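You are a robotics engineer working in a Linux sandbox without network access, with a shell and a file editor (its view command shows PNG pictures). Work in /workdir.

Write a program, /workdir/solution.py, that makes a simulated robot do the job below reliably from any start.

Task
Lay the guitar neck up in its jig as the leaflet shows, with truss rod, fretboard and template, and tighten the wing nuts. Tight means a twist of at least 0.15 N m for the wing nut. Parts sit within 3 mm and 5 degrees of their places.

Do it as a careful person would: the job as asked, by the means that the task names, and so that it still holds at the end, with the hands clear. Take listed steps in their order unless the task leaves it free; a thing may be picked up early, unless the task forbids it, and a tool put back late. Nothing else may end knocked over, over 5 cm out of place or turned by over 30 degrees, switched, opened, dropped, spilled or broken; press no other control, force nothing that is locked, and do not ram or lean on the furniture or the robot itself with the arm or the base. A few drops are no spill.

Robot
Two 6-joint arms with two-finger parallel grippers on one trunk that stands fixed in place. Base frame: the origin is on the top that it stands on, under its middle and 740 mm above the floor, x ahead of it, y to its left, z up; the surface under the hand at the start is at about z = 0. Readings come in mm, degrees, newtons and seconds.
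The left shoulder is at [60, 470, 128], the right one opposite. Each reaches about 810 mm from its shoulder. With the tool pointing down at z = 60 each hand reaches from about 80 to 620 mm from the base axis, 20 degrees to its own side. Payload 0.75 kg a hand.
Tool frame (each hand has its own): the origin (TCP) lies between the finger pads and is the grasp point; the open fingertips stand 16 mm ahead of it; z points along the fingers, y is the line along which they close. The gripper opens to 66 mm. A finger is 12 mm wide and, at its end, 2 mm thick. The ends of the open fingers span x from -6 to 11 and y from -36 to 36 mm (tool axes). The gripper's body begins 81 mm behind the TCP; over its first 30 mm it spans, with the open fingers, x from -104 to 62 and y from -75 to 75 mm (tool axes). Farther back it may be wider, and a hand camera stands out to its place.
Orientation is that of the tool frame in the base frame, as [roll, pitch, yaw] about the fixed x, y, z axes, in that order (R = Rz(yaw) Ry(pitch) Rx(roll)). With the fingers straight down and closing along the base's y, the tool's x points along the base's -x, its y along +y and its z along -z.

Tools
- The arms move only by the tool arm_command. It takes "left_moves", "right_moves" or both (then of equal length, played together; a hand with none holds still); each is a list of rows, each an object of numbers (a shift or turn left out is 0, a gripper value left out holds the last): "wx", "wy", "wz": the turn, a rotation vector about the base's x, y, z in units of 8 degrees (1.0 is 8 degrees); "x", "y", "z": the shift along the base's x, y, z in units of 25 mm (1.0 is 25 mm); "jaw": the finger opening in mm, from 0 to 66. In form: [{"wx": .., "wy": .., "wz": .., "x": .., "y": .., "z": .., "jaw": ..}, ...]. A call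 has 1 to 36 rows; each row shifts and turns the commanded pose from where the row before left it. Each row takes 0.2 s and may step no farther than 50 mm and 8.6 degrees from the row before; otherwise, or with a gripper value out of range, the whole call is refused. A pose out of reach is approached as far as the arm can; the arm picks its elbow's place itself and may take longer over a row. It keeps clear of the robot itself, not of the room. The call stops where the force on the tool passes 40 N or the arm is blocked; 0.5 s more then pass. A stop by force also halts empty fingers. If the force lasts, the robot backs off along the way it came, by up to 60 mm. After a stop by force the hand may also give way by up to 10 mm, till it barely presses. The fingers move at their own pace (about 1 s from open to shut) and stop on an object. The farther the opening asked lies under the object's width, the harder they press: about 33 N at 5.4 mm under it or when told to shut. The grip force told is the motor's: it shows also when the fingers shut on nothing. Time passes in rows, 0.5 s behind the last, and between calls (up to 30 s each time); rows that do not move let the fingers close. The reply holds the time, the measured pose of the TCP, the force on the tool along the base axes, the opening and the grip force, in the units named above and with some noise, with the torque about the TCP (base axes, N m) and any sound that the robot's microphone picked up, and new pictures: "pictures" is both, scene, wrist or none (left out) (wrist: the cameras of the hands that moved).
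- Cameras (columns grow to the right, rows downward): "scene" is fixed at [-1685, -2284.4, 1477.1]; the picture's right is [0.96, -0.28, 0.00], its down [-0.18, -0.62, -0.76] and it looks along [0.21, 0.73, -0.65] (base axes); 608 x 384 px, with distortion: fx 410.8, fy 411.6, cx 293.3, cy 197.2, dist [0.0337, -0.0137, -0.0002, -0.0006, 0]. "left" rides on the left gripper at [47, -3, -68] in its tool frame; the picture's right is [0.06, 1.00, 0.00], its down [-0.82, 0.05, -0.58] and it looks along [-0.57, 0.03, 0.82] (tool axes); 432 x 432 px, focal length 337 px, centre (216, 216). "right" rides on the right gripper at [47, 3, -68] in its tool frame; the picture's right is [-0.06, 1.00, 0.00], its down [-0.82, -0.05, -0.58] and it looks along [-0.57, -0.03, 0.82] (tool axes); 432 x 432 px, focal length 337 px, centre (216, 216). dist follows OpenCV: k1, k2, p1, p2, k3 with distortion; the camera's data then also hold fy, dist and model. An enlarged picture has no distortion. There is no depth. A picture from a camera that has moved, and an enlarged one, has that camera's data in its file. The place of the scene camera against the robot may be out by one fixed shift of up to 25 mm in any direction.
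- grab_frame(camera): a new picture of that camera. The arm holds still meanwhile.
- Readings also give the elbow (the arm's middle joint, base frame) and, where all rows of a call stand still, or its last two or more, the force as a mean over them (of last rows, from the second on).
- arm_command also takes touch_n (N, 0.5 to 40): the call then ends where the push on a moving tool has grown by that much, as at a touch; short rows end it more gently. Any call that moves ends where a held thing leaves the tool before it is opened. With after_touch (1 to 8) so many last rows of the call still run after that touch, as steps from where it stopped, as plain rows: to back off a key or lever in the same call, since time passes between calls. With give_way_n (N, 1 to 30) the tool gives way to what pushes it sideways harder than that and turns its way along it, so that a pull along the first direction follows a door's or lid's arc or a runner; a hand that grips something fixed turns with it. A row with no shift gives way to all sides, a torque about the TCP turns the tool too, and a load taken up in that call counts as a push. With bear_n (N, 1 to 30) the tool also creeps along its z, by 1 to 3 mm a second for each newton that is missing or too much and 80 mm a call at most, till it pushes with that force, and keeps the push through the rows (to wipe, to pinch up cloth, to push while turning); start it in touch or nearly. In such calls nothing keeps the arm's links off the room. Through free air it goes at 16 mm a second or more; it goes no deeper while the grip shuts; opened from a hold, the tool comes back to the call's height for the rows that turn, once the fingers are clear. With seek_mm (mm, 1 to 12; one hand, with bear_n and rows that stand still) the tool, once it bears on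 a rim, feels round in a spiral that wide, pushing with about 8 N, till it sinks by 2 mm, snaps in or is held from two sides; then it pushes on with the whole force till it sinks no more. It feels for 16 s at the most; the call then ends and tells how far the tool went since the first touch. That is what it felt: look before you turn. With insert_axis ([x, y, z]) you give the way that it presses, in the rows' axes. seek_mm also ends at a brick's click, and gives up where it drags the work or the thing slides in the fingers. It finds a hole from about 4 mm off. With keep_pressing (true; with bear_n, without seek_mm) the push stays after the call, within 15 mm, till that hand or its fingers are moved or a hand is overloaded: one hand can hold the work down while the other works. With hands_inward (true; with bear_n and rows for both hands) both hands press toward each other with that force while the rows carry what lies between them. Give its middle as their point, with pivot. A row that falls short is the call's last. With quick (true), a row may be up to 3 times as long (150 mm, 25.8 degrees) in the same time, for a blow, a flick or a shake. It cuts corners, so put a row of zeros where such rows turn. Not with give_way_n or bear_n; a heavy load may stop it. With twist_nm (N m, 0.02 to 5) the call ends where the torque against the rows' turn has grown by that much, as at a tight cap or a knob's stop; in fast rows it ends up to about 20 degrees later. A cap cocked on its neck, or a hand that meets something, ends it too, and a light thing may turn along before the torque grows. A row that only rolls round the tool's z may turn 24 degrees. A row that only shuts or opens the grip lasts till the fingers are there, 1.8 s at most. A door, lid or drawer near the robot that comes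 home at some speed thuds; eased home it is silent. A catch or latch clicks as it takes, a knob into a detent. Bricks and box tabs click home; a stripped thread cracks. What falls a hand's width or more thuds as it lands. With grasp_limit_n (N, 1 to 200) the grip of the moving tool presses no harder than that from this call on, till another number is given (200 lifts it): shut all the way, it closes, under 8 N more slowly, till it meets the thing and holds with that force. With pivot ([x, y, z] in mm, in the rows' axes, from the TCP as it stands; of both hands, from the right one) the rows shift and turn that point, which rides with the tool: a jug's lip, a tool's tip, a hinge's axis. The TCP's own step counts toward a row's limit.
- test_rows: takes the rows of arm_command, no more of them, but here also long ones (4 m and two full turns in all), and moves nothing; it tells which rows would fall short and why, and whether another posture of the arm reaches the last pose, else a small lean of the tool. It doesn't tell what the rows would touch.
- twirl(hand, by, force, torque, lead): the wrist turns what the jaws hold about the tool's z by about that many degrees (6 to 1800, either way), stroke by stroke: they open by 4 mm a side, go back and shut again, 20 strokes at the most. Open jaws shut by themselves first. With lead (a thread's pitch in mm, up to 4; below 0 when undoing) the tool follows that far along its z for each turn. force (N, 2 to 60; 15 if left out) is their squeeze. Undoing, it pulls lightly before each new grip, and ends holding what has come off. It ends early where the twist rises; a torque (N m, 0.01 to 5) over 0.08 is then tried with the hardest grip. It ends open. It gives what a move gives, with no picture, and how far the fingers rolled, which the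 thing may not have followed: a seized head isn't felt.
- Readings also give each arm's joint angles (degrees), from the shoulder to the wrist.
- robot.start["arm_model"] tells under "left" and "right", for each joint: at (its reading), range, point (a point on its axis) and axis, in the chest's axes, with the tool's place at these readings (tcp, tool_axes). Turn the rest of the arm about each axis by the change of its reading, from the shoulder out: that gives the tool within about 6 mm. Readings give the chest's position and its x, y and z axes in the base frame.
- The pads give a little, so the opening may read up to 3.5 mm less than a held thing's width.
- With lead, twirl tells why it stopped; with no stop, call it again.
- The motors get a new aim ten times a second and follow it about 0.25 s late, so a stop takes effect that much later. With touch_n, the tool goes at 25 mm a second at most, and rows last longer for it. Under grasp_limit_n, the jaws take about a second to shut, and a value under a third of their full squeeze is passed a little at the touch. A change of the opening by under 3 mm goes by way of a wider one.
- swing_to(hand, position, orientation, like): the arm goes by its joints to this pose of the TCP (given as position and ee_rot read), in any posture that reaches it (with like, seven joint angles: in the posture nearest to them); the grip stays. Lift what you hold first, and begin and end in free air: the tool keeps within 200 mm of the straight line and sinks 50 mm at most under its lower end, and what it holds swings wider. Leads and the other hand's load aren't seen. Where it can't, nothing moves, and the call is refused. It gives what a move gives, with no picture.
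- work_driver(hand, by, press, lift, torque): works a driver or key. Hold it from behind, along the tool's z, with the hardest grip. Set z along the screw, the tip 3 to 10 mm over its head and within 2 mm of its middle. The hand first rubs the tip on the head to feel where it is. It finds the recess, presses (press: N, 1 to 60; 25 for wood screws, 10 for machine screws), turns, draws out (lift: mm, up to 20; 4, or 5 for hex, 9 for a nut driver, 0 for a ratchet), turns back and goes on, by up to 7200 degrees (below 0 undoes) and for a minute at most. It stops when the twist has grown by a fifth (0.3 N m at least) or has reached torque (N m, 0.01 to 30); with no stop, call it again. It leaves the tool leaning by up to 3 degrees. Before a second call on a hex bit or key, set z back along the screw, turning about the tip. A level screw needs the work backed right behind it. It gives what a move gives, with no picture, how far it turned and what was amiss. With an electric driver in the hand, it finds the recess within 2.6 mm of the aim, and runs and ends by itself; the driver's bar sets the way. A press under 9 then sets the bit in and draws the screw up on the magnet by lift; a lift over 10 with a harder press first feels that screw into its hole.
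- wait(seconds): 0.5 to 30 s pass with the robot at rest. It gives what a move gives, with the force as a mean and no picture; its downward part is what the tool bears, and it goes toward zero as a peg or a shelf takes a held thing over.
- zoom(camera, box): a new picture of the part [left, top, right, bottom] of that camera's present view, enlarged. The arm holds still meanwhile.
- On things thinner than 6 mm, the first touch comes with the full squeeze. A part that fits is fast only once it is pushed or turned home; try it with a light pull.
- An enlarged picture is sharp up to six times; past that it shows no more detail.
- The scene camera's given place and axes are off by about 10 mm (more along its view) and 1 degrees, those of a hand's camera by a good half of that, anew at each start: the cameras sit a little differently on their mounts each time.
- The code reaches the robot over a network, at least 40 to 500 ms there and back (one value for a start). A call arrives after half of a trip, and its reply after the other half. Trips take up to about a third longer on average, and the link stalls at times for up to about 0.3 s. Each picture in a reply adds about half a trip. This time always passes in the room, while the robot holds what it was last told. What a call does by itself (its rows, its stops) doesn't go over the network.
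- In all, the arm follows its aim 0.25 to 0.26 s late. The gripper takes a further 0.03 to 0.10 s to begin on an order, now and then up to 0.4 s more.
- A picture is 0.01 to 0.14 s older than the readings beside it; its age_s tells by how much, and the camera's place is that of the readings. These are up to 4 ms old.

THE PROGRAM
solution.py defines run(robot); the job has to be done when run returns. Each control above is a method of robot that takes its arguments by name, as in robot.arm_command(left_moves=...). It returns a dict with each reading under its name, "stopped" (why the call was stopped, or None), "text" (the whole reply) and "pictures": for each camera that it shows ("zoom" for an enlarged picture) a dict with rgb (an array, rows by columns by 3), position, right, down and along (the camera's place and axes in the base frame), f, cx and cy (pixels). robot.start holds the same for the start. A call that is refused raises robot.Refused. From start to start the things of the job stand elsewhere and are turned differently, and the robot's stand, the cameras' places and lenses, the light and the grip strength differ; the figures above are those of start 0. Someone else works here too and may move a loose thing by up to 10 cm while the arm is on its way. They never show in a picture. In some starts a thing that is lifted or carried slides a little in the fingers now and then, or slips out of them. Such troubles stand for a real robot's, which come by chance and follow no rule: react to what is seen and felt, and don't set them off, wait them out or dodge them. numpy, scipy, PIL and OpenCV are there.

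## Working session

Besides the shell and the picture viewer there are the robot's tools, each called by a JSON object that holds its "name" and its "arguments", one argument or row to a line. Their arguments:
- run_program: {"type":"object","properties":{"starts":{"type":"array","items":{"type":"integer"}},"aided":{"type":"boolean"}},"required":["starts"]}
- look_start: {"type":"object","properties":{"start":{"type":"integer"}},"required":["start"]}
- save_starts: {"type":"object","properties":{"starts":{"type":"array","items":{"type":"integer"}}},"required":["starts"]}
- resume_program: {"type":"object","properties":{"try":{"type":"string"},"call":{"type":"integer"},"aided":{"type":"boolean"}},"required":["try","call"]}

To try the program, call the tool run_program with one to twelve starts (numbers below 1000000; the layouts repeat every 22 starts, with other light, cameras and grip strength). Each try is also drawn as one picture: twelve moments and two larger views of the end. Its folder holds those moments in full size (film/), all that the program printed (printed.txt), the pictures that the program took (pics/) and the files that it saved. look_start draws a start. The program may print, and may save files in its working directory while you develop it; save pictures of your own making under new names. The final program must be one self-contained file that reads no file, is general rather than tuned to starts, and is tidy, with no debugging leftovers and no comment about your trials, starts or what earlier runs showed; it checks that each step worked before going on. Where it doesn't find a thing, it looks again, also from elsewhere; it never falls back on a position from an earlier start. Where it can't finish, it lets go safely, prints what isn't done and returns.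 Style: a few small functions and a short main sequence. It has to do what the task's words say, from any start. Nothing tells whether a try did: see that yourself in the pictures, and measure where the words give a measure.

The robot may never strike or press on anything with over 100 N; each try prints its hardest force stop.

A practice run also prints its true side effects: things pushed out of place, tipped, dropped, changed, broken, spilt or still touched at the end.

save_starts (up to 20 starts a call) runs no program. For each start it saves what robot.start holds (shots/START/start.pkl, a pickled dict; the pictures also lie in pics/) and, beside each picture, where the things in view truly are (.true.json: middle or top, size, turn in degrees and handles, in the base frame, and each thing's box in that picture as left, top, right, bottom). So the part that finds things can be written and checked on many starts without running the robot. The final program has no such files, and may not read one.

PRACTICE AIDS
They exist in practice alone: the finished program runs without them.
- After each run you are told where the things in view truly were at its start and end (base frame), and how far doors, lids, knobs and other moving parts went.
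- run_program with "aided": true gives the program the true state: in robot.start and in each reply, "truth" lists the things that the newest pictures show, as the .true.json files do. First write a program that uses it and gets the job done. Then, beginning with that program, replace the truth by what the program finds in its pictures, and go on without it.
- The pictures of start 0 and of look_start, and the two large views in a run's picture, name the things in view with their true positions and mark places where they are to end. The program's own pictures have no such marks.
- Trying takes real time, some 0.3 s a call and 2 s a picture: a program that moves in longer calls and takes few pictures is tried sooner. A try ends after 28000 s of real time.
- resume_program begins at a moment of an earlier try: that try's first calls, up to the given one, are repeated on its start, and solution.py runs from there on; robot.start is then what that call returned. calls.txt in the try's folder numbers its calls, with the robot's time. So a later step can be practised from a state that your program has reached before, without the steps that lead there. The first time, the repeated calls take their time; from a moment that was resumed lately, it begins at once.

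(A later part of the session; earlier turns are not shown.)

```bash
cd /workdir; head -60 runs/018_start19/printed.txt | cut -c1-260
```

```text
[22 30s] search 0.44:337,-50,-93 0.31:326,-26,-89 0.31:326,-250,87 0.27:320,160,92 0.23:316,-436,-93 0.23:358,-58,-100
[22 30s] locate jig (320.5,-37.5,-0.0 yaw -90.54 tilt 0.01) 
[22 30s] search 0.90:155,-64,-89 0.70:155,-44,-89 0.69:158,-92,-89 0.65:155,-22,-89 0.61:158,-117,-89 0.59:155,-2,-89
[22 30s] locate neck (156.2,-65.5,-0.0 yaw -88.99 tilt 0.00) 
[22 30s] search 0.86:491,128,-93 0.52:488,68,-93 0.46:491,184,-93 0.44:484,16,-93 0.42:488,100,-93 0.40:491,160,-93
[22 30s] locate board (490.5,127.6,12.0 yaw -92.05 tilt 0.00) 
[22 30s] search 0.98:428,128,-92 0.74:424,48,87 0.72:428,104,-92 0.69:428,177,87 0.68:428,149,87 0.67:424,79,-94
[22 30s] locate rod (427.4,130.4,12.0 yaw -92.08 tilt 0.00) 
[22 30s] search 0.65:504,-386,-83 0.39:151,175,-87 0.39:560,93,-104 0.34:151,194,91 0.32:154,93,-87 0.32:151,134,-87
[22 30s] locate template (503.1,-384.7,12.0 yaw -83.30 tilt 0.00) 
[22 30s] search 0.99:289,-463,-100 0.82:597,610,-178 0.68:285,265,178 0.65:307,276,-117 0.65:344,278,-61 0.63:364,-341,178
[22 30s] locate block (290.3,-462.0,-0.0 yaw -100.00 tilt 0.00) 
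[22 30s] search 0.95:463,-149,-83 0.91:465,-230,-96 0.66:484,-147,-83 0.65:439,-154,100 0.64:486,-234,82 0.62:442,-227,82
[22 30s] locate bar 0 (463.6,-150.6,-0.0 yaw -81.61 tilt 0.00) bar 1 (465.2,-229.7,-0.0 yaw -96.77 tilt 0.00) 
[22 30s] search 0.93:203,392,104 0.90:212,322,14 0.90:272,392,-95 0.74:191,-392,-158 0.74:544,386,104 0.70:479,-406,-40
[22 30s] locate nut 0 (203.0,391.5,0.0 yaw 104.46 tilt 0.00) nut 1 (212.0,322.5,0.0 yaw 13.93 tilt 0.00) nut 2 (272.0,391.5,0.0 yaw -95.36 tilt 0.00) nut 3 (543.5,385.5,0.0 yaw 104.46 tilt 0.00) 
[22 30s] CHECKPOINT survey cpu 23
[22 30s] plan neck (156.1,-65.3,-0.0 yaw -89.00 tilt 0.00) ('right', 51.3, '(16.0,0.0,19.5 yaw 180.00 tilt 0.00)', '(319.8,-39.3,17.8 yaw -90.51 tilt 0.01)')
[24 54s] look right jig:0.38 neck:1.00
[24 54s]     TRUE neck [155.0, -63.0, 13.0] yaw -88.0 tilt 0 z [0.0, 26.0] est (156.5,-62.2,0.0 yaw -88.99 tilt 0.01)
[26 56s] look right jig:1.00 neck:1.00
[26 56s]     TRUE neck [155.0, -63.0, 13.0] yaw -88.0 tilt 0 z [0.0, 26.0] est (156.5,-62.8,0.1 yaw -88.86 tilt 0.02)
[27 59s] settle right [0.32 0.53 0.99 0.03 0.2  0.05] lag [-0.16  0.25  0.3  -0.42 -0.1   0.03]
[28 61s] lower 22.4 tool [155.65 -79.23  20.96] give [-1.02  0.26  0.66 -0.01  0.19 -0.02] F [-0.1, 2.0, 2.1] M [-0.05, -0.01, -0.01] w 65.9
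[28 61s] close in True [-0.39 -1.09  1.38 -0.08 -0.03 -0.19]
[29 63s] jaw 0 tool [155.64 -79.3   20.69] give [-1.02  0.16  0.36 -0.11  0.29 -0.12] F [0.5, -3.1, 5.2] M [0.19, -0.14, 0.02] w 50.9
[30 65s] lift 45.0 tool [155.69 -79.62  59.19] give [ -3.87  -6.73 -20.97  -2.78   0.96   0.06] F [-0.7, 0.4, -10.0] M [0.3, -0.09, -0.11] w 51.1
[30 65s] TAKE neck True
[31 65s] look right neck:0.67 neck in hand moved [ 0.54  0.01 -3.12  0.29 -4.87 -0.18]
[31 65s]     TRUE neck [153.0, -64.0, 53.0] yaw -88.0 tilt 4 z [18.0, 88.0] est (154.9,-64.4,40.7 yaw -88.86 tilt 4.00)
[33 70s] look right jig:1.00 neck:0.68 neck in hand moved [ 0.69 -0.02 -0.64 -0.28 -5.58  0.2 ]
[33 70s]     TRUE neck [318.0, -39.0, 61.0] yaw -90.0 tilt 5 z [18.0, 104.0] est (319.4,-40.7,47.1 yaw -90.94 tilt 5.34)
[35 72s] look left jig:0.89 neck:1.00 rod:0.97 board:0.85 bar 0:1.00 neck in hand moved [-0.74  0.02 -0.09 -0.01  0.11 -0.03]
[39 80s] settle right [ 1.76  0.39 -0.93 -0.03 -0.28 -0.86] lag [-0.9   0.56  0.19 -0.55  0.25 -0.19]
[40 80s] look right jig:1.00 neck:0.89 neck in hand moved [-0.13 -0.   -0.12 -0.03 -0.22  0.02]
[40 80s]     TRUE neck [316.0, -38.0, 46.0] yaw -89.0 tilt 0 z [32.0, 61.0] est (317.6,-40.4,33.3 yaw -89.50 tilt 0.31)
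[41 80s] look left jig:0.86 neck:1.00 rod:1.00 neck in hand moved [-0.22  0.   -0.11  0.02 -0.03  0.01]
[46 90s] settle right [-2.05  2.23 -1.31  0.38  0.13  0.22] lag [-1.52 -0.28  0.09 -0.8   0.44 -0.15]
[47 91s] lower 9.2 tool [321.8  -54.73  51.13] give [ 1.19 -1.07  9.39  0.02  0.02 -0.14] F [1.0, -9.1, 21.9] M [0.64, 0.51, 0.12] w 51.1
[48 108s] NOTE arm_command None the right tool went since the first touch: [-6.3, -8.0, -4.9]
[48 108s] SOUGHT tool [315.54 -63.18  45.75] give [0. 0. 0. 0. 0. 0.] F [-4.7, 6.3, 3.0] M [-0.26, 0.27, 0.53] w 51.3
[49 110s] lower 6.0 tool [316.02 -63.28  45.78] give [ 0.51 -0.08  6.02  0.49 -0.21  0.04] F [-2.6, 8.5, 10.6] M [-0.23, 0.38, 0.64] w 51.3
[50 116s] NOTE arm_command stopped in row 2 (right hand): it sank and bears again, or is held from two sides; the commanded pose is now the measured one the right tool went since the first touch: [3.9, -4.7, -2.9] / stopped in row 2 (right hand): it sank and b
[50 116s] SOUGHT tool [320.1  -67.73  43.24] give [0. 0. 0. 0. 0. 0.] F [-4.9, -6.7, -3.3] M [0.23, -0.15, 0.04] w 51.4
[51 118s] lower 6.0 tool [319.99 -67.72  43.25] give [-0.1 -0.   6.  -0.   0.  -0. ] F [-3.7, -5.2, 4.8] M [-0.04, -0.1, -0.04] w 51.4
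[52 135s] NOTE arm_command None the right tool went since the first touch: [-0.4, -5.0, -0.3]
[52 135s] SOUGHT tool [319.34 -72.53  43.04] give [0. 0. 0. 0. 0. 0.] F [1.1, 5.2, 2.9] M [0.0, 0.01, -0.99] w 51.2
[52 135s] INSERT neck False [20.76 -0.18  5.3   0.05 -2.14  0.2 ]
[53 137s] lift 25.0 tool [325.93 -76.52  60.26] give [  1.67  -7.33 -23.22  -3.14   0.98   1.07] F [-0.1, 0.7, -8.2] M [-0.02, -0.07, -0.44] w 51.2
[54 137s] look right jig:0.15 neck:0.92 neck in hand moved [ 0.22 -0.13 -0.32 -0.22 -0.44  0.48]
[54 137s]     TRUE neck [323.0, -58.0, 53.0] yaw -89.0 tilt 3 z [22.0, 84.0] est (325.5,-65.0,40.3 yaw -89.48 tilt 3.04)
[56 139s] look left jig:0.80 neck:1.00 rod:0.95 board:0.81 neck in hand moved [-3.3  -0.03 -0.69 -0.02  0.05 -0.01]
[59 144s] settle right [ 0.48 -0.22  1.16  0.24  0.15  0.2 ] lag [-0.99  0.08  0.02 -0.71  0.79 -0.7 ]
[60 144s] look right jig:1.00 neck:0.75 neck in hand moved [-0.44 -0.05 -0.22  0.05 -0.49  0.14]
[60 144s]     TRUE neck [318.0, -38.0, 44.0] yaw -90.0 tilt 0 z [29.0, 59.0] est (319.7,-39.9,30.5 yaw -90.82 tilt 0.26)
[61 144s] look left jig:0.95 neck:1.00 rod:1.00 neck in hand moved [ 0.08 -0.03 -0.1  -0.02 -0.09  0.02]
[66 154s] settle right [-0.03  0.38 -0.32 -0.11  0.06  0.26] lag [-0.9  -0.58  0.34 -0.82  0.27  0.37]
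[67 155s] lower 8.3 tool [319.08 -56.69  49.4 ] give [-0.47 -0.7   7.69 -0.15 -0.02 -0.32] F [-4.1, -10.2, 20.0] M [0.78, -0.58, -0.12] w 51.2
[68 172s] NOTE arm_command None the right tool went since the first touch: [-8.8, -9.0, -3.4]
[68 172s] SOUGHT tool [310.37 -65.6   46.58] give [0. 0. 0. 0. 0. 0.] F [-7.4, -10.4, 9.1] M [1.0, -1.35, -0.03] w 51.2
```

View /workdir/runs/018_start19/film.png

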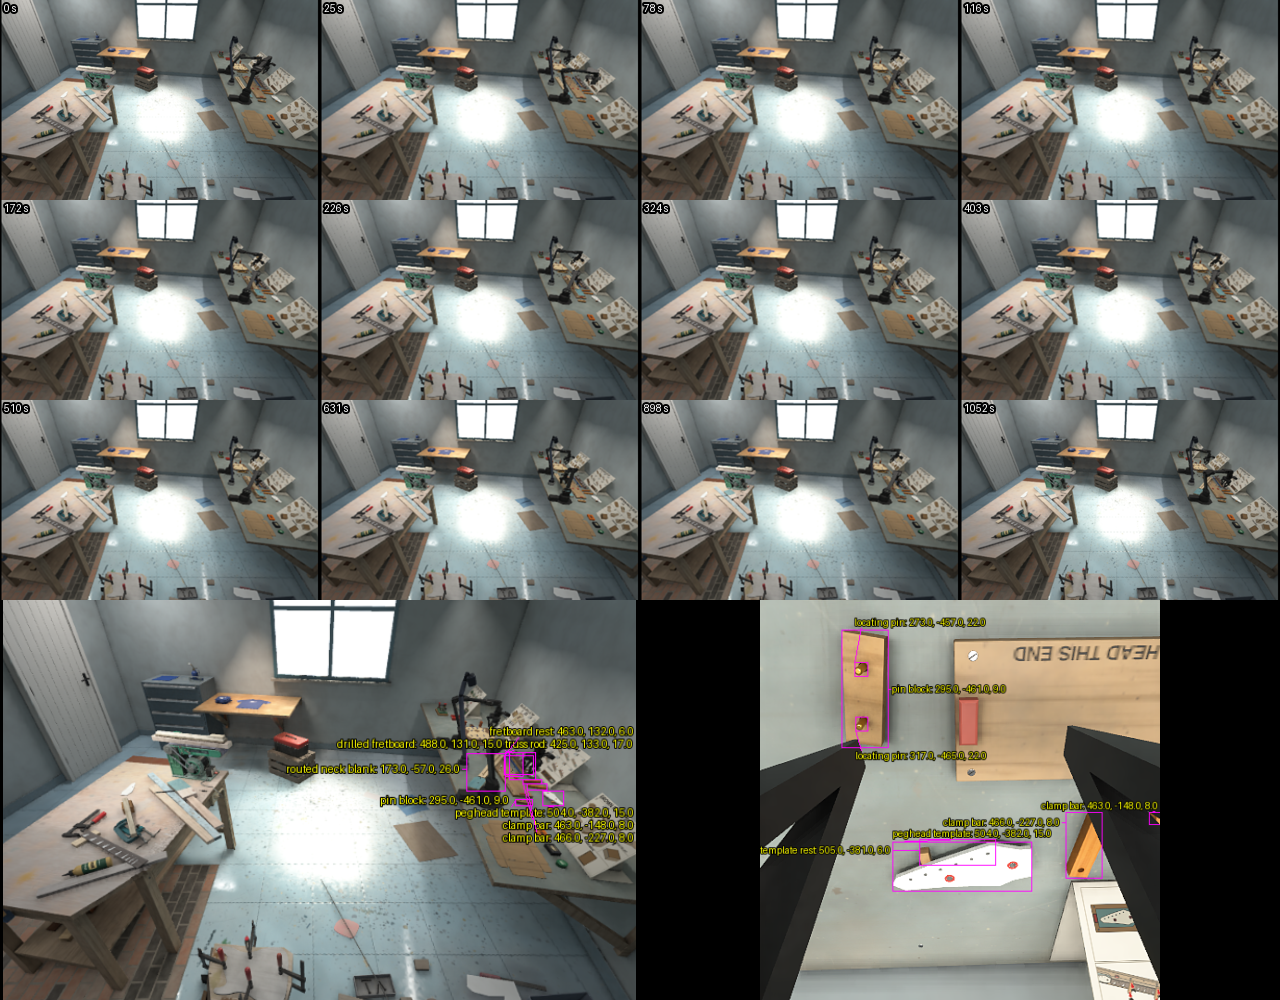

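```bash
cd /workdir; for r in runs/01[2358]_start*; do echo == $r; grep -E "plan neck|neck in hand|INSERT neck|SEATED neck" $r/printed.txt | head -9 | sed -E 's/look (left|right).*neck in hand/\1/; s/plan neck \([^)]*\)/plan/' | cut -c1-150; done
```

```text
== runs/012_start0
[22 29s] plan ('left', '(25.0,0.0,19.5 yaw 0.00 tilt 0.00)', '(362.6,162.0,17.8 yaw -90.01 tilt 0.00)')
[31 72s] left moved [-1.46  0.03 -0.91 -0.17 -2.    0.12]
[33 76s] left moved [-0.09  0.    0.1   0.22  0.04  0.02]
[35 80s] right moved [-0.1  -0.05  0.01  0.06  0.08  0.03]
[38 84s] left moved [ 0.02  0.02  0.07 -0.06 -0.42 -0.07]
[39 84s] right moved [ 0.08  0.01 -0.02 -0.02 -0.04 -0.01]
[42 90s] INSERT neck True [-0.08 -0.4   0.5  -0.27 -0.26  0.02]
[43 90s] left moved [ 0.08  0.02  0.04 -0.11  0.08 -0.03]
== runs/012_start2
[22 31s] plan ('right', '(17.0,0.0,19.5 yaw 180.00 tilt 0.00)', '(364.4,-40.3,17.8 yaw -90.30 tilt 0.01)')
[31 75s] right moved [-0.29 -0.13 -0.57  0.39 -2.13  0.15]
[33 80s] right moved [-0.46  0.05 -0.16 -0.2  -0.03 -0.02]
[35 83s] left moved [-2.72  0.   -0.07 -0.03  0.06 -0.01]
[40 91s] right moved [-0.12 -0.02 -0.11  0.07 -0.5   0.01]
[41 91s] left moved [-0.07  0.   -0.03 -0.02 -0.02 -0.01]
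[49 107s] INSERT neck True [-0.27  0.34  0.26 -0.09 -0.03  0.05]
[50 107s] right moved [-0.04 -0.02 -0.16  0.14 -0.24  0.01]
== runs/012_start4
== runs/012_start8
[44 96s] plan ('right', '(25.0,0.0,19.5 yaw 0.00 tilt 0.00)', '(371.8,-35.0,17.8 yaw -89.51 tilt 0.01)')
[56 124s] right moved [-0.55  0.06 -0.41  0.24 -1.74  0.13]
[59 138s] right moved [ 4.77 -0.02  2.51 -0.18 -2.75 -0.02]
[61 142s] left moved [ 0.2   0.03 -0.06  0.05 -0.02  0.03]
[64 146s] right moved [ 0.24 -0.02 -0.18 -0.    0.62  0.  ]
[65 146s] left moved [ 0.    0.01 -0.07 -0.01  0.07  0.01]
[74 170s] INSERT neck False [ 0.3   4.44  4.29  1.12 -0.4  -0.23]
[75 170s] right moved [ 2.92  0.    0.12  0.09 -0.18 -0.07]
[77 174s] right moved [ 0.69 -0.08 -0.64  0.11  1.05 -0.06]
== runs/013_start0
[22 29s] plan ('left', '(25.0,0.0,19.5 yaw 0.00 tilt 0.00)', '(362.0,160.7,17.8 yaw -90.07 tilt 0.01)')
[31 73s] left moved [-0.93 -0.09 -1.83  0.11 -0.21 -0.11]
[33 78s] left moved [-0.06  0.03  0.04  0.08  0.04  0.04]
[35 81s] right moved [ 0.05 -0.03 -0.02  0.03  0.01  0.02]
[38 85s] left moved [ 0.04  0.03  0.01 -0.09 -0.07 -0.02]
[39 85s] right moved [ 0.18 -0.02 -0.04  0.01 -0.02  0.01]
[46 98s] INSERT neck True [ 0.12 -0.35  0.87  0.05 -0.06  0.02]
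[51 105s] SEATED neck True [ 0.54  0.33  0.1   0.01 -0.01 -0.02]
== runs/013_start1
[22 32s] plan ('left', '(25.0,0.0,19.5 yaw 0.00 tilt 0.00)', '(362.6,111.9,17.8 yaw -90.08 tilt 0.01)')
[34 82s] left moved [-0.63  0.01 -1.5  -0.5  -0.16  0.13]
[36 87s] left moved [ 0.24 -0.02  0.06  0.11 -0.11  0.  ]
[38 91s] right moved [-0.1  -0.02  0.03  0.02  0.04  0.  ]
[40 94s] left moved [ 0.03  0.01 -0.   -0.04 -0.1  -0.01]
[41 94s] right moved [-0.25  0.01  0.05 -0.01  0.05 -0.01]
[49 116s] INSERT neck True [ 0.36 -0.65  0.02  0.19 -0.11 -0.  ]
[54 123s] SEATED neck True [ 0.56 -0.25  0.07  0.04 -0.02 -0.04]
== runs/013_start12
[22 32s] plan ('right', '(25.0,0.0,19.5 yaw 0.00 tilt 0.00)', '(365.1,-41.0,17.8 yaw -90.51 tilt 0.00)')
[32 78s] right moved [ 0.03 -0.11 -0.4  -0.01 -0.48 -0.35]
[35 94s] right moved [0.07 0.04 0.04 0.15 0.04 0.08]
[37 97s] left moved [ 0.01  0.06 -0.01  0.04  0.01  0.04]
[39 100s] right moved [ 0.04 -0.01 -0.02 -0.06  0.04 -0.01]
[40 100s] left moved [ 0.33 -0.   -0.08  0.04 -0.04 -0.  ]
[49 123s] INSERT neck True [-0.42  0.47 -0.33  0.25  0.13  0.11]
[54 131s] SEATED neck True [-0.53  0.31 -0.07  0.01 -0.04 -0.03]
== runs/013_start2
[22 31s] plan ('right', '(17.0,0.0,19.5 yaw 180.00 tilt 0.00)', '(364.8,-40.2,17.8 yaw -90.27 tilt 0.01)')
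[31 76s] right moved [-0.35 -0.05  0.09  0.42 -0.28 -0.09]
[33 81s] right moved [-0.52  0.05  0.03 -0.21  0.07 -0.01]
[35 85s] left moved [-0.8   0.    0.08 -0.03  0.06 -0.01]
[37 88s] right moved [-0.07 -0.02 -0.07  0.04 -0.35  0.05]
[38 88s] left moved [-0.16 -0.03  0.15 -0.05  0.1  -0.  ]
[45 103s] INSERT neck True [ 0.19 -0.22  0.27 -0.08  0.11 -0.09]
[50 110s] SEATED neck True [-0.08  0.3   0.02  0.02 -0.01 -0.11]
== runs/015_start3
[116 262s] plan ('left', '(25.0,0.0,19.5 yaw 0.00 tilt 0.00)', '(365.2,62.6,17.8 yaw -89.86 tilt 0.02)')
[126 280s] left moved [-0.39  0.06 -0.43 -0.21 -0.08  0.2 ]
[128 286s] left moved [ 0.1  -0.01 -0.06  0.08 -0.03  0.  ]
[130 290s] right moved [ 0.17 -0.03 -0.03  0.   -0.02 -0.03]
[133 294s] left moved [-0.05  0.01  0.06 -0.03 -0.07  0.02]
[134 294s] right moved [-0.02 -0.01  0.    0.02  0.03  0.  ]
[141 309s] INSERT neck True [ 0.91  0.2   0.4  -0.02 -0.18  0.04]
[146 317s] SEATED neck True [ 0.7   0.14  0.08 -0.01  0.    0.05]
== runs/015_start5
[157 263s] plan ('left', '(25.0,0.0,19.5 yaw 0.00 tilt 0.00)', '(367.6,59.2,17.8 yaw -89.95 tilt 0.03)')
[169 282s] left moved [-0.03  0.2  -1.58 -0.19  0.02  0.44]
[171 287s] left moved [ 0.17 -0.04 -0.09  0.08 -0.   -0.05]
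[173 290s] right moved [ 0.19 -0.01 -0.04  0.01 -0.03  0.  ]
[175 292s] left moved [-0.04  0.01  0.02 -0.08 -0.02 -0.  ]
[176 292s] right moved [-0.23  0.03  0.05 -0.    0.05  0.  ]
[181 302s] INSERT neck True [-0.04 -0.27 -0.04  0.1  -0.13  0.07]
[186 309s] SEATED neck True [ 0.2  -0.14  0.06 -0.   -0.03 -0.02]
== runs/015_start7
[51 112s] plan ('left', '(25.0,0.0,19.5 yaw 0.00 tilt 0.00)', '(375.2,65.1,17.9 yaw -89.75 tilt 0.01)')
[61 127s] left moved [-1.08  0.2   0.31 -0.38 -0.05  0.47] nut 0 in hand moved [ 0.   -0.01 -0.01 -0.    0.   -0.01]
[63 132s] left moved [-0.36 -0.03  0.1   0.12 -0.06 -0.01] nut 0 in hand moved [ 0.01 -0.02 -0.06 -0.01 -0.07 -0.02]
[65 135s] right moved [ 0.57 -0.08 -0.14  0.02 -0.1   0.02] nut 0 in hand moved [-0.02 -0.    0.03 -0.04 -0.02 -0.03]
[69 140s] left moved [-0.22 -0.01  0.03  0.06 -0.19 -0.11] nut 0 in hand moved [ 0.   -0.01 -0.02 -0.   -0.02 -0.  ]
[70 140s] right moved [-0.27 -0.    0.09 -0.01  0.06  0.01] nut 0 in hand moved [-0.  0.  0. -0.  0.  0.]
[77 153s] INSERT neck True [ 0.33  0.01 -0.55  0.04 -0.31 -0.02]
[82 160s] SEATED neck True [-0.17 -0.09  0.02  0.09  0.02  0.13]
== runs/015_start9
[101 230s] plan ('right', '(25.0,0.0,19.5 yaw 0.00 tilt 0.00)', '(368.9,-38.1,17.8 yaw -90.26 tilt 0.01)')
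[112 248s] right moved [-0.93 -0.07 -1.3  -0.04 -0.49 -0.31] nut 2 in hand moved [-0. -0.  0. -0. -0. -0.]
[115 262s] right moved [-0.02  0.01 -0.03  0.11 -0.02  0.02] nut 2 in hand moved [ 0.   -0.   -0.01  0.01 -0.    0.  ]
[117 265s] left moved [-0.18  0.01  0.05 -0.01  0.02  0.01] nut 2 in hand moved [0.02 0.01 0.02 0.   0.01 0.  ]
[119 268s] right moved [ 0.09 -0.01 -0.04  0.02 -0.01 -0.  ] nut 2 in hand moved [ 0.  0. -0.  0.  0.  0.]
[120 268s] left moved [-0.  0. -0. -0.  0. -0.] nut 2 in hand moved [-0.   -0.    0.03  0.   -0.01 -0.  ]
[127 282s] INSERT neck True [-0.34 -0.67 -0.5   0.24 -0.04 -0.09]
[132 291s] SEATED neck True [-0.66 -0.18 -0.02 -0.02  0.   -0.16]
== runs/018_start19
[22 30s] plan ('right', 51.3, '(16.0,0.0,19.5 yaw 180.00 tilt 0.00)', '(319.8,-39.3,17.8 yaw -90.51 tilt 0.01)')
[31 65s] right moved [ 0.54  0.01 -3.12  0.29 -4.87 -0.18]
[33 70s] right moved [ 0.69 -0.02 -0.64 -0.28 -5.58  0.2 ]
[35 72s] left moved [-0.74  0.02 -0.09 -0.01  0.11 -0.03]
[40 80s] right moved [-0.13 -0.   -0.12 -0.03 -0.22  0.02]
[41 80s] left moved [-0.22  0.   -0.11  0.02 -0.03  0.01]
[52 135s] INSERT neck False [20.76 -0.18  5.3   0.05 -2.14  0.2 ]
[54 137s] right moved [ 0.22 -0.13 -0.32 -0.22 -0.44  0.48]
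[56 139s] left moved [-3.3  -0.03 -0.69 -0.02  0.05 -0.01]
== runs/018_start2
[22 31s] plan ('right', 51.3, '(16.0,0.0,19.5 yaw 180.00 tilt 0.00)', '(364.6,-40.0,17.8 yaw -90.27 tilt 0.01)')
[31 66s] right moved [-0.41 -0.05 -1.51  0.43 -0.12 -0.11]
[33 71s] right moved [-0.58  0.04 -0.05 -0.16  0.04 -0.01]
[35 74s] left moved [-1.01  0.01  0.06 -0.03  0.06 -0.01]
[39 80s] right moved [-0.02 -0.   -0.08  0.   -0.02  0.02]
[40 80s] left moved [-0.02 -0.01  0.03 -0.04  0.02 -0.01]
[43 86s] INSERT neck True [-0.26 -0.59  0.6  -0.03  0.05 -0.11]
[48 93s] SEATED neck True [-0.17 -0.06  0.01  0.05 -0.01 -0.11]
== runs/018_start3
[22 34s] plan ('left', 51.3, '(26.0,0.0,19.5 yaw 0.00 tilt 0.00)', '(365.1,62.3,17.8 yaw -89.86 tilt 0.02)')
[33 74s] left moved [-2.15  0.03 -2.67 -0.21 -0.67  0.2 ]
[35 80s] left moved [ 0.03 -0.01  0.    0.06 -0.04 -0.  ]
[37 83s] right moved [ 0.14 -0.01 -0.04 -0.01 -0.02 -0.02]
[39 86s] left moved [-0.06  0.01  0.04 -0.04 -0.03  0.01]
[40 86s] right moved [-0.11  0.02  0.02 -0.01  0.01 -0.  ]
[47 100s] INSERT neck True [ 0.83 -0.43  0.45  0.15 -0.14 -0.07]
[52 108s] SEATED neck True [ 0.67 -0.26  0.07  0.05 -0.   -0.01]
== runs/018_start8
[44 88s] plan ('right', 51.3, '(26.0,0.0,19.5 yaw 0.00 tilt 0.00)', '(372.5,-34.2,17.8 yaw -89.44 tilt 0.01)')
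[54 111s] right moved [0. 0. 0. 0. 0. 0.]
[54 111s] reright moved [0. 0. 0. 0. 0. 0.]
[57 125s] right moved [-1.01  0.02 -1.21  0.02 -0.52  0.09]
[59 128s] left moved [-0.13  0.02  0.05  0.    0.01  0.01]
[62 132s] right moved [ 0.06  0.01 -0.07 -0.04  0.15  0.01]
[63 132s] left moved [ 0.18  0.01 -0.07  0.02 -0.01  0.  ]
[66 139s] INSERT neck True [-0.54  0.19 -0.59  0.04 -0.23  0.08]
[71 148s] SEATED neck True [-0.87  0.52  0.05 -0.01 -0.01  0.01]
```

```bash
cd /workdir; grep -E "CHECK|INSERT|SEATED|SOUGHT|TAKE|RECOV|found at|NOTE" runs/018_start3/printed.txt | cut -c1-220 | head -70
```

```text
[22 34s] CHECKPOINT survey cpu 23
[32 74s] TAKE neck True
[47 100s] INSERT neck True [ 0.83 -0.43  0.45  0.15 -0.14 -0.07]
[52 108s] found at neck [ 0.51 -0.45  0.58  0.12  0.03  0.01]
[52 108s] SEATED neck True [ 0.67 -0.26  0.07  0.05 -0.   -0.01]
[52 108s] CHECKPOINT neck cpu 29
[64 129s] TAKE rod True
[78 153s] INSERT rod True [ 1.12 -0.12  6.63 -0.05  0.14  0.  ]
[87 165s] SEATED rod False [ 0.01  0.37  5.37  0.48  1.03 -0.  ]
[96 182s] TAKE rod True
[110 205s] INSERT rod True [ 1.39 -0.14  6.75  0.02 -0.08 -0.01]
[115 212s] found at rod [ 0.   -0.02 -0.23  0.    0.05 -0.01]
[115 212s] SEATED rod True [ 0.   -0.1  -0.01  0.    0.   -0.02]
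[115 212s] CHECKPOINT rod cpu 42
[125 232s] TAKE block True
[135 248s] CHECKPOINT SET DOWN block(198.8,-1.4,-0.0 yaw 0.06 tilt 0.00) cpu 46
[147 272s] TAKE pin 0 True
[161 296s] INSERT pin 0 True [ 0.95  0.15 -0.61  0.12  0.01  0.  ]
[166 303s] found at pin 0 [ 0.07 -0.07 -1.88  0.13  0.16  0.  ]
[166 303s] SEATED pin 0 True [-0.21 -1.15 -0.15  0.06  0.   -0.  ]
[166 303s] CHECKPOINT pin 0 cpu 52
[177 326s] TAKE pin 1 True
[191 349s] INSERT pin 1 True [-0.77 -1.3  -0.37 -0.35  0.13 -0.36]
[196 357s] found at pin 1 [ 0.08 -0.15 -2.67 -0.07  0.1   0.  ]
[196 357s] SEATED pin 1 True [ 1.82 -1.13 -0.2   0.04  0.   -0.  ]
[196 357s] CHECKPOINT pin 1 cpu 59
[206 376s] TAKE block True
[216 393s] CHECKPOINT SET DOWN block(319.3,-358.0,-0.1 yaw -87.02 tilt 0.00) cpu 63
[228 414s] TAKE board True
[243 439s] INSERT board True [ 0.04  0.09  0.29  0.24 -0.03  0.05]
[248 446s] found at board [ 0.06  0.36  0.15 -0.06 -0.02  0.08]
[248 446s] SEATED board True [ 0.07  0.39  0.04 -0.02 -0.    0.08]
[248 446s] CHECKPOINT board cpu 67
[259 465s] TAKE template True
[268 479s] INSERT template True [ 0.15  0.17  0.92 -0.02 -0.15 -0.2 ]
[273 486s] found at template [ 0.35  0.71 -0.2  -0.1   0.03  0.01]
[273 486s] SEATED template True [ 0.38  0.62 -0.03 -0.04 -0.   -0.02]
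[273 486s] CHECKPOINT template cpu 71
[285 510s] TAKE bar 1 True
[298 531s] INSERT bar 1 True [ 0.08  0.66  0.39  0.23 -0.    0.  ]
[303 538s] found at bar 1 [-0.25  0.48 -0.64  0.29  0.77  0.07]
[303 538s] SEATED bar 1 True [-0.19  0.17 -0.03  0.1   0.01 -0.  ]
[303 538s] CHECKPOINT bar 1 cpu 76
[312 555s] TAKE bar 0 True
[325 576s] INSERT bar 0 True [-0.48  0.31 -0.06  0.44  0.3  -0.06]
[330 583s] found at bar 0 [ 0.15 -0.13 -0.79 -0.4  -0.28 -0.06]
[330 583s] SEATED bar 0 True [ 0.45 -0.35 -0.11 -0.19  0.   -0.17]
[330 583s] CHECKPOINT bar 0 cpu 81
[340 600s] found at left [ 0.    0.   -0.37  0.    0.    0.  ]
[343 604s] TAKE nut 1 True
[357 627s] INSERT nut 1 True [0.2  0.18 0.25 0.01 0.04 0.02]
[392 720s] CHECKPOINT started nut 1 cpu 87
[399 733s] found at left [0.   0.   0.03 0.   0.   0.  ]
[402 738s] TAKE nut 0 True
[415 760s] INSERT nut 0 True [ 0.38  0.18  0.24 -0.08  0.16  0.2 ]
[448 849s] CHECKPOINT started nut 0 cpu 94
[451 855s] NOTE arm_command None left hand out of reach, approached as far as the arm can: row 3 (row 3: the arm would meet the robot's body; short by 13.0 mm and 1.0 degrees)
[455 861s] NOTE arm_command None left hand out of reach, approached as far as the arm can: row 5 (row 5: the arm would meet the robot's body; short by 4.0 mm and 1.0 degrees)
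[455 861s] TAKE nut 3 False
[460 868s] RECOVERED nut 3
```

```bash
cd /workdir; grep -E "plan neck|neck in hand|INSERT neck|SEATED neck|TAKE|jaw 0|RECOV|stopped in|blocked" runs/018_start19/printed.txt | sed -E 's/look (left|right).*neck in hand/\1/' | cut -c1-170 | head -120
```

```text
[22 30s] plan neck (156.1,-65.3,-0.0 yaw -89.00 tilt 0.00) ('right', 51.3, '(16.0,0.0,19.5 yaw 180.00 tilt 0.00)', '(319.8,-39.3,17.8 yaw -90.51 tilt 0.01)')
[29 63s] jaw 0 tool [155.64 -79.3   20.69] give [-1.02  0.16  0.36 -0.11  0.29 -0.12] F [0.5, -3.1, 5.2] M [0.19, -0.14, 0.02] w 50.9
[30 65s] TAKE neck True
[31 65s] right moved [ 0.54  0.01 -3.12  0.29 -4.87 -0.18]
[33 70s] right moved [ 0.69 -0.02 -0.64 -0.28 -5.58  0.2 ]
[35 72s] left moved [-0.74  0.02 -0.09 -0.01  0.11 -0.03]
[40 80s] right moved [-0.13 -0.   -0.12 -0.03 -0.22  0.02]
[41 80s] left moved [-0.22  0.   -0.11  0.02 -0.03  0.01]
[50 116s] NOTE arm_command stopped in row 2 (right hand): it sank and bears again, or is held from two sides; the commanded pose is now the measured one the right tool we
[52 135s] INSERT neck False [20.76 -0.18  5.3   0.05 -2.14  0.2 ]
[54 137s] right moved [ 0.22 -0.13 -0.32 -0.22 -0.44  0.48]
[56 139s] left moved [-3.3  -0.03 -0.69 -0.02  0.05 -0.01]
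[60 144s] right moved [-0.44 -0.05 -0.22  0.05 -0.49  0.14]
[61 144s] left moved [ 0.08 -0.03 -0.1  -0.02 -0.09  0.02]
[70 191s] INSERT neck False [ 15.22 -10.4    6.89  -4.36  -6.96  -2.48]
[72 192s] right moved [-0.03  0.08 -1.26  1.29 -3.78 -0.45]
[74 195s] left moved [-2.29  0.   -0.73 -0.01 -0.   -0.01]
[80 203s] right moved [-0.05 -0.01 -0.1  -0.11 -0.74 -0.03]
[81 203s] left moved [ 0.16  0.01 -0.16 -0.03 -0.18 -0.03]
[87 215s] NOTE arm_command stopped in row 7 (right hand): the force on the tool passed its limit at 43 N (the readings are from after the stop); the commanded pose is now
[87 215s] INSERT neck False [-1.59 -1.78 18.35 -0.02  0.77  0.47]
[89 217s] right moved [ 0.09  0.03 -0.09 -0.18 -0.34 -0.04]
[91 219s] left moved [-1.04 -0.   -0.35 -0.01 -0.   -0.01]
[97 227s] right moved [-0.08  0.01 -0.11 -0.02 -0.44  0.01]
[98 227s] left moved [ 0.44  0.01  0.04 -0.   -0.07 -0.02]
[107 274s] INSERT neck False [ 11.34 -19.21   9.24  -7.57  -4.53  -2.13]
[109 276s] right moved [ 0.75 -0.2  -1.27 -0.93 -4.22  0.63]
[111 281s] right moved [-0.28  0.17  1.53  0.36  5.5  -0.49]
[119 294s] plan neck (154.0,-62.9,0.1 yaw -88.83 tilt 0.00) ('right', 51.3, '(16.0,0.0,19.5 yaw 180.00 tilt 0.00)', '(319.9,-39.4,17.7 yaw -90.46 tilt 0.04)')
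[128 309s] jaw 0 tool [153.49 -77.65  19.83] give [-0.96 -0.67 -0.2   0.01  0.17 -0.06] F [-0.9, -1.5, 4.0] M [0.06, -0.32, -0.03] w 50.9
[129 311s] TAKE neck True
[130 311s] right moved [ 0.79 -0.01 -2.89  0.17 -4.85 -0.14]
[132 316s] right moved [ 0.9   0.03 -0.69 -0.19 -5.71  0.13]
[134 318s] left moved [-1.71  0.04 -0.23 -0.01  0.15 -0.03]
[139 326s] right moved [-0.22 -0.06 -0.06  0.11 -0.43  0.1 ]
[140 326s] left moved [ 0.48 -0.01 -0.09  0.05 -0.17  0.01]
[146 338s] NOTE arm_command stopped in row 6 (right hand): the force on the tool passed its limit at 45 N (the readings are from after the stop); the commanded pose is no
[146 338s] INSERT neck False [ 1.24  0.96 17.53  0.19  0.15 -0.21]
[148 340s] right moved [ 0.07  0.    0.18 -0.1   0.03  0.  ]
[150 342s] left moved [-0.57 -0.   -0.16 -0.01 -0.02 -0.  ]
[156 350s] right moved [ 0.   -0.02 -0.    0.05  0.11  0.01]
[157 350s] left moved [ 0.26 -0.    0.02 -0.01 -0.02  0.  ]
[164 378s] INSERT neck False [14.23 -5.92 10.74 -6.84 -4.92  0.1 ]
[166 380s] right moved [0. 0. 0. 0. 0. 0.]
[166 380s] reright moved [0. 0. 0. 0. 0. 0.]
[168 382s] left moved [-0.25 -0.02 -0.66  0.05 -4.02 -0.02]
[174 391s] right moved [-0.48 -0.09 -0.44 -0.21 -0.58  0.43]
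[175 391s] left moved [ 0.35 -0.01 -0.02 -0.01 -0.11  0.02]
[181 402s] NOTE arm_command stopped in row 6 (right hand): the force on the tool passed its limit at 46 N (the readings are from after the stop); the commanded pose is no
[181 402s] INSERT neck False [ 2.75 -0.69 19.81 -0.48 -0.38  1.14]
[183 404s] right moved [ 0.09  0.01  0.03 -0.04  0.05 -0.02]
[185 406s] left moved [-0.79 -0.01 -0.29 -0.01 -0.04 -0.  ]
[191 415s] right moved [-0.03 -0.01  0.03  0.06  0.04  0.02]
[192 415s] left moved [ 0.5   0.01  0.06  0.01 -0.05 -0.  ]
[198 426s] NOTE arm_command stopped in row 7 (right hand): the force on the tool passed its limit at 40 N (the readings are from after the stop); the commanded pose is no
[198 426s] INSERT neck False [-4.05  1.51 21.64  0.58  1.74 -0.24]
[200 429s] right moved [ 0.1   0.02  0.11 -0.04  0.01 -0.02]
[202 433s] right moved [0. 0. 0. 0. 0. 0.]
[202 433s] reright moved [0. 0. 0. 0. 0. 0.]
[212 448s] plan neck (150.8,-64.2,0.1 yaw -86.42 tilt 0.00) ('right', 51.3, '(16.0,0.0,19.5 yaw 180.00 tilt 0.00)', '(320.0,-39.5,17.7 yaw -90.46 tilt 0.06)')
[222 464s] jaw 0 tool [146.67 -78.79  19.04] give [-5.78  1.45 -1.07 -0.12  0.51  0.27] F [-0.4, 0.1, 8.0] M [-0.18, 0.5, 0.18] w 51.4
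[223 467s] TAKE neck True
[224 467s] right moved [ 0.32 -0.06 -2.58  0.09 -4.98  0.17]
[226 472s] right moved [ 0.57  0.08 -0.22 -0.08 -5.25 -0.2 ]
[228 474s] left moved [-0.02  0.04  0.12 -0.01  0.15 -0.04]
[233 482s] right moved [-0.17 -0.03 -0.11  0.07 -0.31  0.05]
[234 482s] left moved [-0.1  -0.01 -0.16  0.03 -0.09 -0.01]
[243 529s] INSERT neck False [ 26.7  -15.33  11.29  -9.74  -3.22  -0.22]
[245 531s] right moved [ 0.3  -0.07 -0.57 -0.07 -2.59  0.29]
[247 533s] left moved [-0.66 -0.02 -0.25  0.06 -0.06  0.01]
[251 539s] NOTE arm_command stopped in row 3 (right hand): the force on the tool passed its limit at 40 N (the readings are from after the stop); the commanded pose is no
[252 539s] right moved [-0.55 -0.12 -0.37 -0.01 -0.95  0.31]
[253 539s] left moved [ 0.49  0.01 -0.   -0.02 -0.22  0.03]
[255 542s] NOTE arm_command stopped in row 3 (right hand): the force on the tool passed its limit at 40 N (the readings are from after the stop); the commanded pose is no
[257 544s] right moved [ 0.08  0.03 -0.27 -0.35 -1.59 -0.  ]
[259 546s] left moved [-1.16 -0.   -0.38 -0.01 -0.01 -0.02]
[265 554s] right moved [-0.03 -0.02 -0.03  0.05  0.06  0.04]
[266 554s] left moved [ 0.31  0.01  0.07  0.   -0.02  0.  ]
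[272 565s] NOTE arm_command stopped in row 5 (right hand): the force on the tool passed its limit at 46 N (the readings are from after the stop); the commanded pose is no
[272 565s] INSERT neck False [ 0.5   0.91 22.31 -0.11  1.02  0.33]
[274 567s] right moved [ 0.11  0.02  0.04 -0.01  0.07 -0.02]
[276 569s] left moved [-0.32 -0.01 -0.1   0.    0.01 -0.  ]
[282 577s] right moved [ 0.01 -0.04 -0.01  0.13  0.03  0.04]
[283 577s] left moved [ 0.24 -0.    0.    0.02 -0.05  0.  ]
[289 589s] NOTE arm_command stopped in row 6 (right hand): the force on the tool passed its limit at 40 N (the readings are from after the stop); the commanded pose is no
[289 589s] INSERT neck False [-2.57  1.67 22.77  0.44  1.04  0.27]
[291 591s] right moved [ 0.07  0.07  0.11 -0.19  0.02 -0.07]
[293 596s] right moved [0. 0. 0. 0. 0. 0.]
[293 596s] reright moved [0. 0. 0. 0. 0. 0.]
[303 611s] plan neck (144.7,-65.7,0.1 yaw -85.31 tilt 0.00) ('right', 51.3, '(16.0,0.0,19.5 yaw 180.00 tilt 0.00)', '(320.0,-39.5,17.7 yaw -90.48 tilt 0.09)')
[314 629s] jaw 0 tool [145.03 -79.71  21.8 ] give [-0.67  0.35  1.37  0.1   0.18 -0.02] F [0.9, 0.8, 8.7] M [-0.18, 0.53, 0.11] w 51.2
[315 631s] TAKE neck True
[316 631s] right moved [ 0.53  0.05 -2.27 -0.09 -4.88 -0.02]
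[318 636s] right moved [ 0.73  0.01 -0.42 -0.09 -5.76 -0.01]
[320 639s] left moved [-1.61  0.02 -0.27 -0.    0.09 -0.02]
[325 647s] right moved [-0.83 -0.05 -0.31  0.08 -1.37  0.12]
[326 647s] left moved [ 0.76 -0.01 -0.04  0.06 -0.4   0.06]
[335 694s] INSERT neck False [ 16.34 -18.57  10.02  -9.21  -3.57  -5.12]
[337 695s] right moved [ 0.55  0.53  0.13  0.41 -0.49 -2.4 ]
[339 698s] left moved [-1.17  0.05 -0.29 -0.01  0.02 -0.01]
[343 705s] NOTE arm_command stopped in row 5 (right hand): the force on the tool passed its limit at 40 N (the readings are from after the stop); the commanded pose is no
[344 705s] right moved [-0.05 -0.17 -0.18 -0.13 -0.27  0.96]
[345 705s] left moved [-0.2  -0.08 -0.15  0.04 -0.24  0.14]
[353 728s] NOTE arm_command stopped in row 2 (right hand): it sank and bears again, or is held from two sides; the commanded pose is now the measured one the right tool w
[355 746s] NOTE arm_command stopped in row 2 (right hand): it sank and bears again, or is held from two sides; the commanded pose is now the measured one the right tool w
[357 763s] INSERT neck False [24.92 -7.89  9.79 -3.66 -6.51 -5.06]
[359 765s] right moved [ 0.1  -0.11 -0.81  0.51 -4.34  0.06]
[361 767s] left moved [-2.23  0.04 -0.78 -0.    0.02 -0.01]
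[367 776s] right moved [-0.05 -0.13 -0.19 -0.04 -0.58  0.64]
[368 776s] left moved [ 0.21 -0.04 -0.18 -0.02 -0.3   0.07]
[375 797s] INSERT neck False [15.58 -0.99 20.13 -7.28 -5.12  4.7 ]
[377 799s] right moved [ 0.3  -0.31 -0.25 -0.48 -2.53  0.92]
[379 801s] left moved [-0.77 -0.   -0.33  0.    0.   -0.01]
[385 810s] right moved [-0.17 -0.04 -0.2  -0.05 -0.89  0.1 ]
[386 810s] left moved [ 0.8   0.02 -0.04 -0.04 -0.34 -0.02]
[392 822s] NOTE arm_command stopped in row 7 (right hand): the force on the tool passed its limit at 43 N (the readings are from after the stop); the commanded pose is no
[392 822s] INSERT neck False [ 3.03  6.73 21.1   1.34  0.58 -1.31]
[394 824s] right moved [ 0.01 -0.    0.01 -0.    0.    0.  ]
[394 824s] reright moved [0. 0. 0. 0. 0. 0.]
[396 829s] right moved [-0.36  0.09  1.39  0.05  6.68 -0.32]
```

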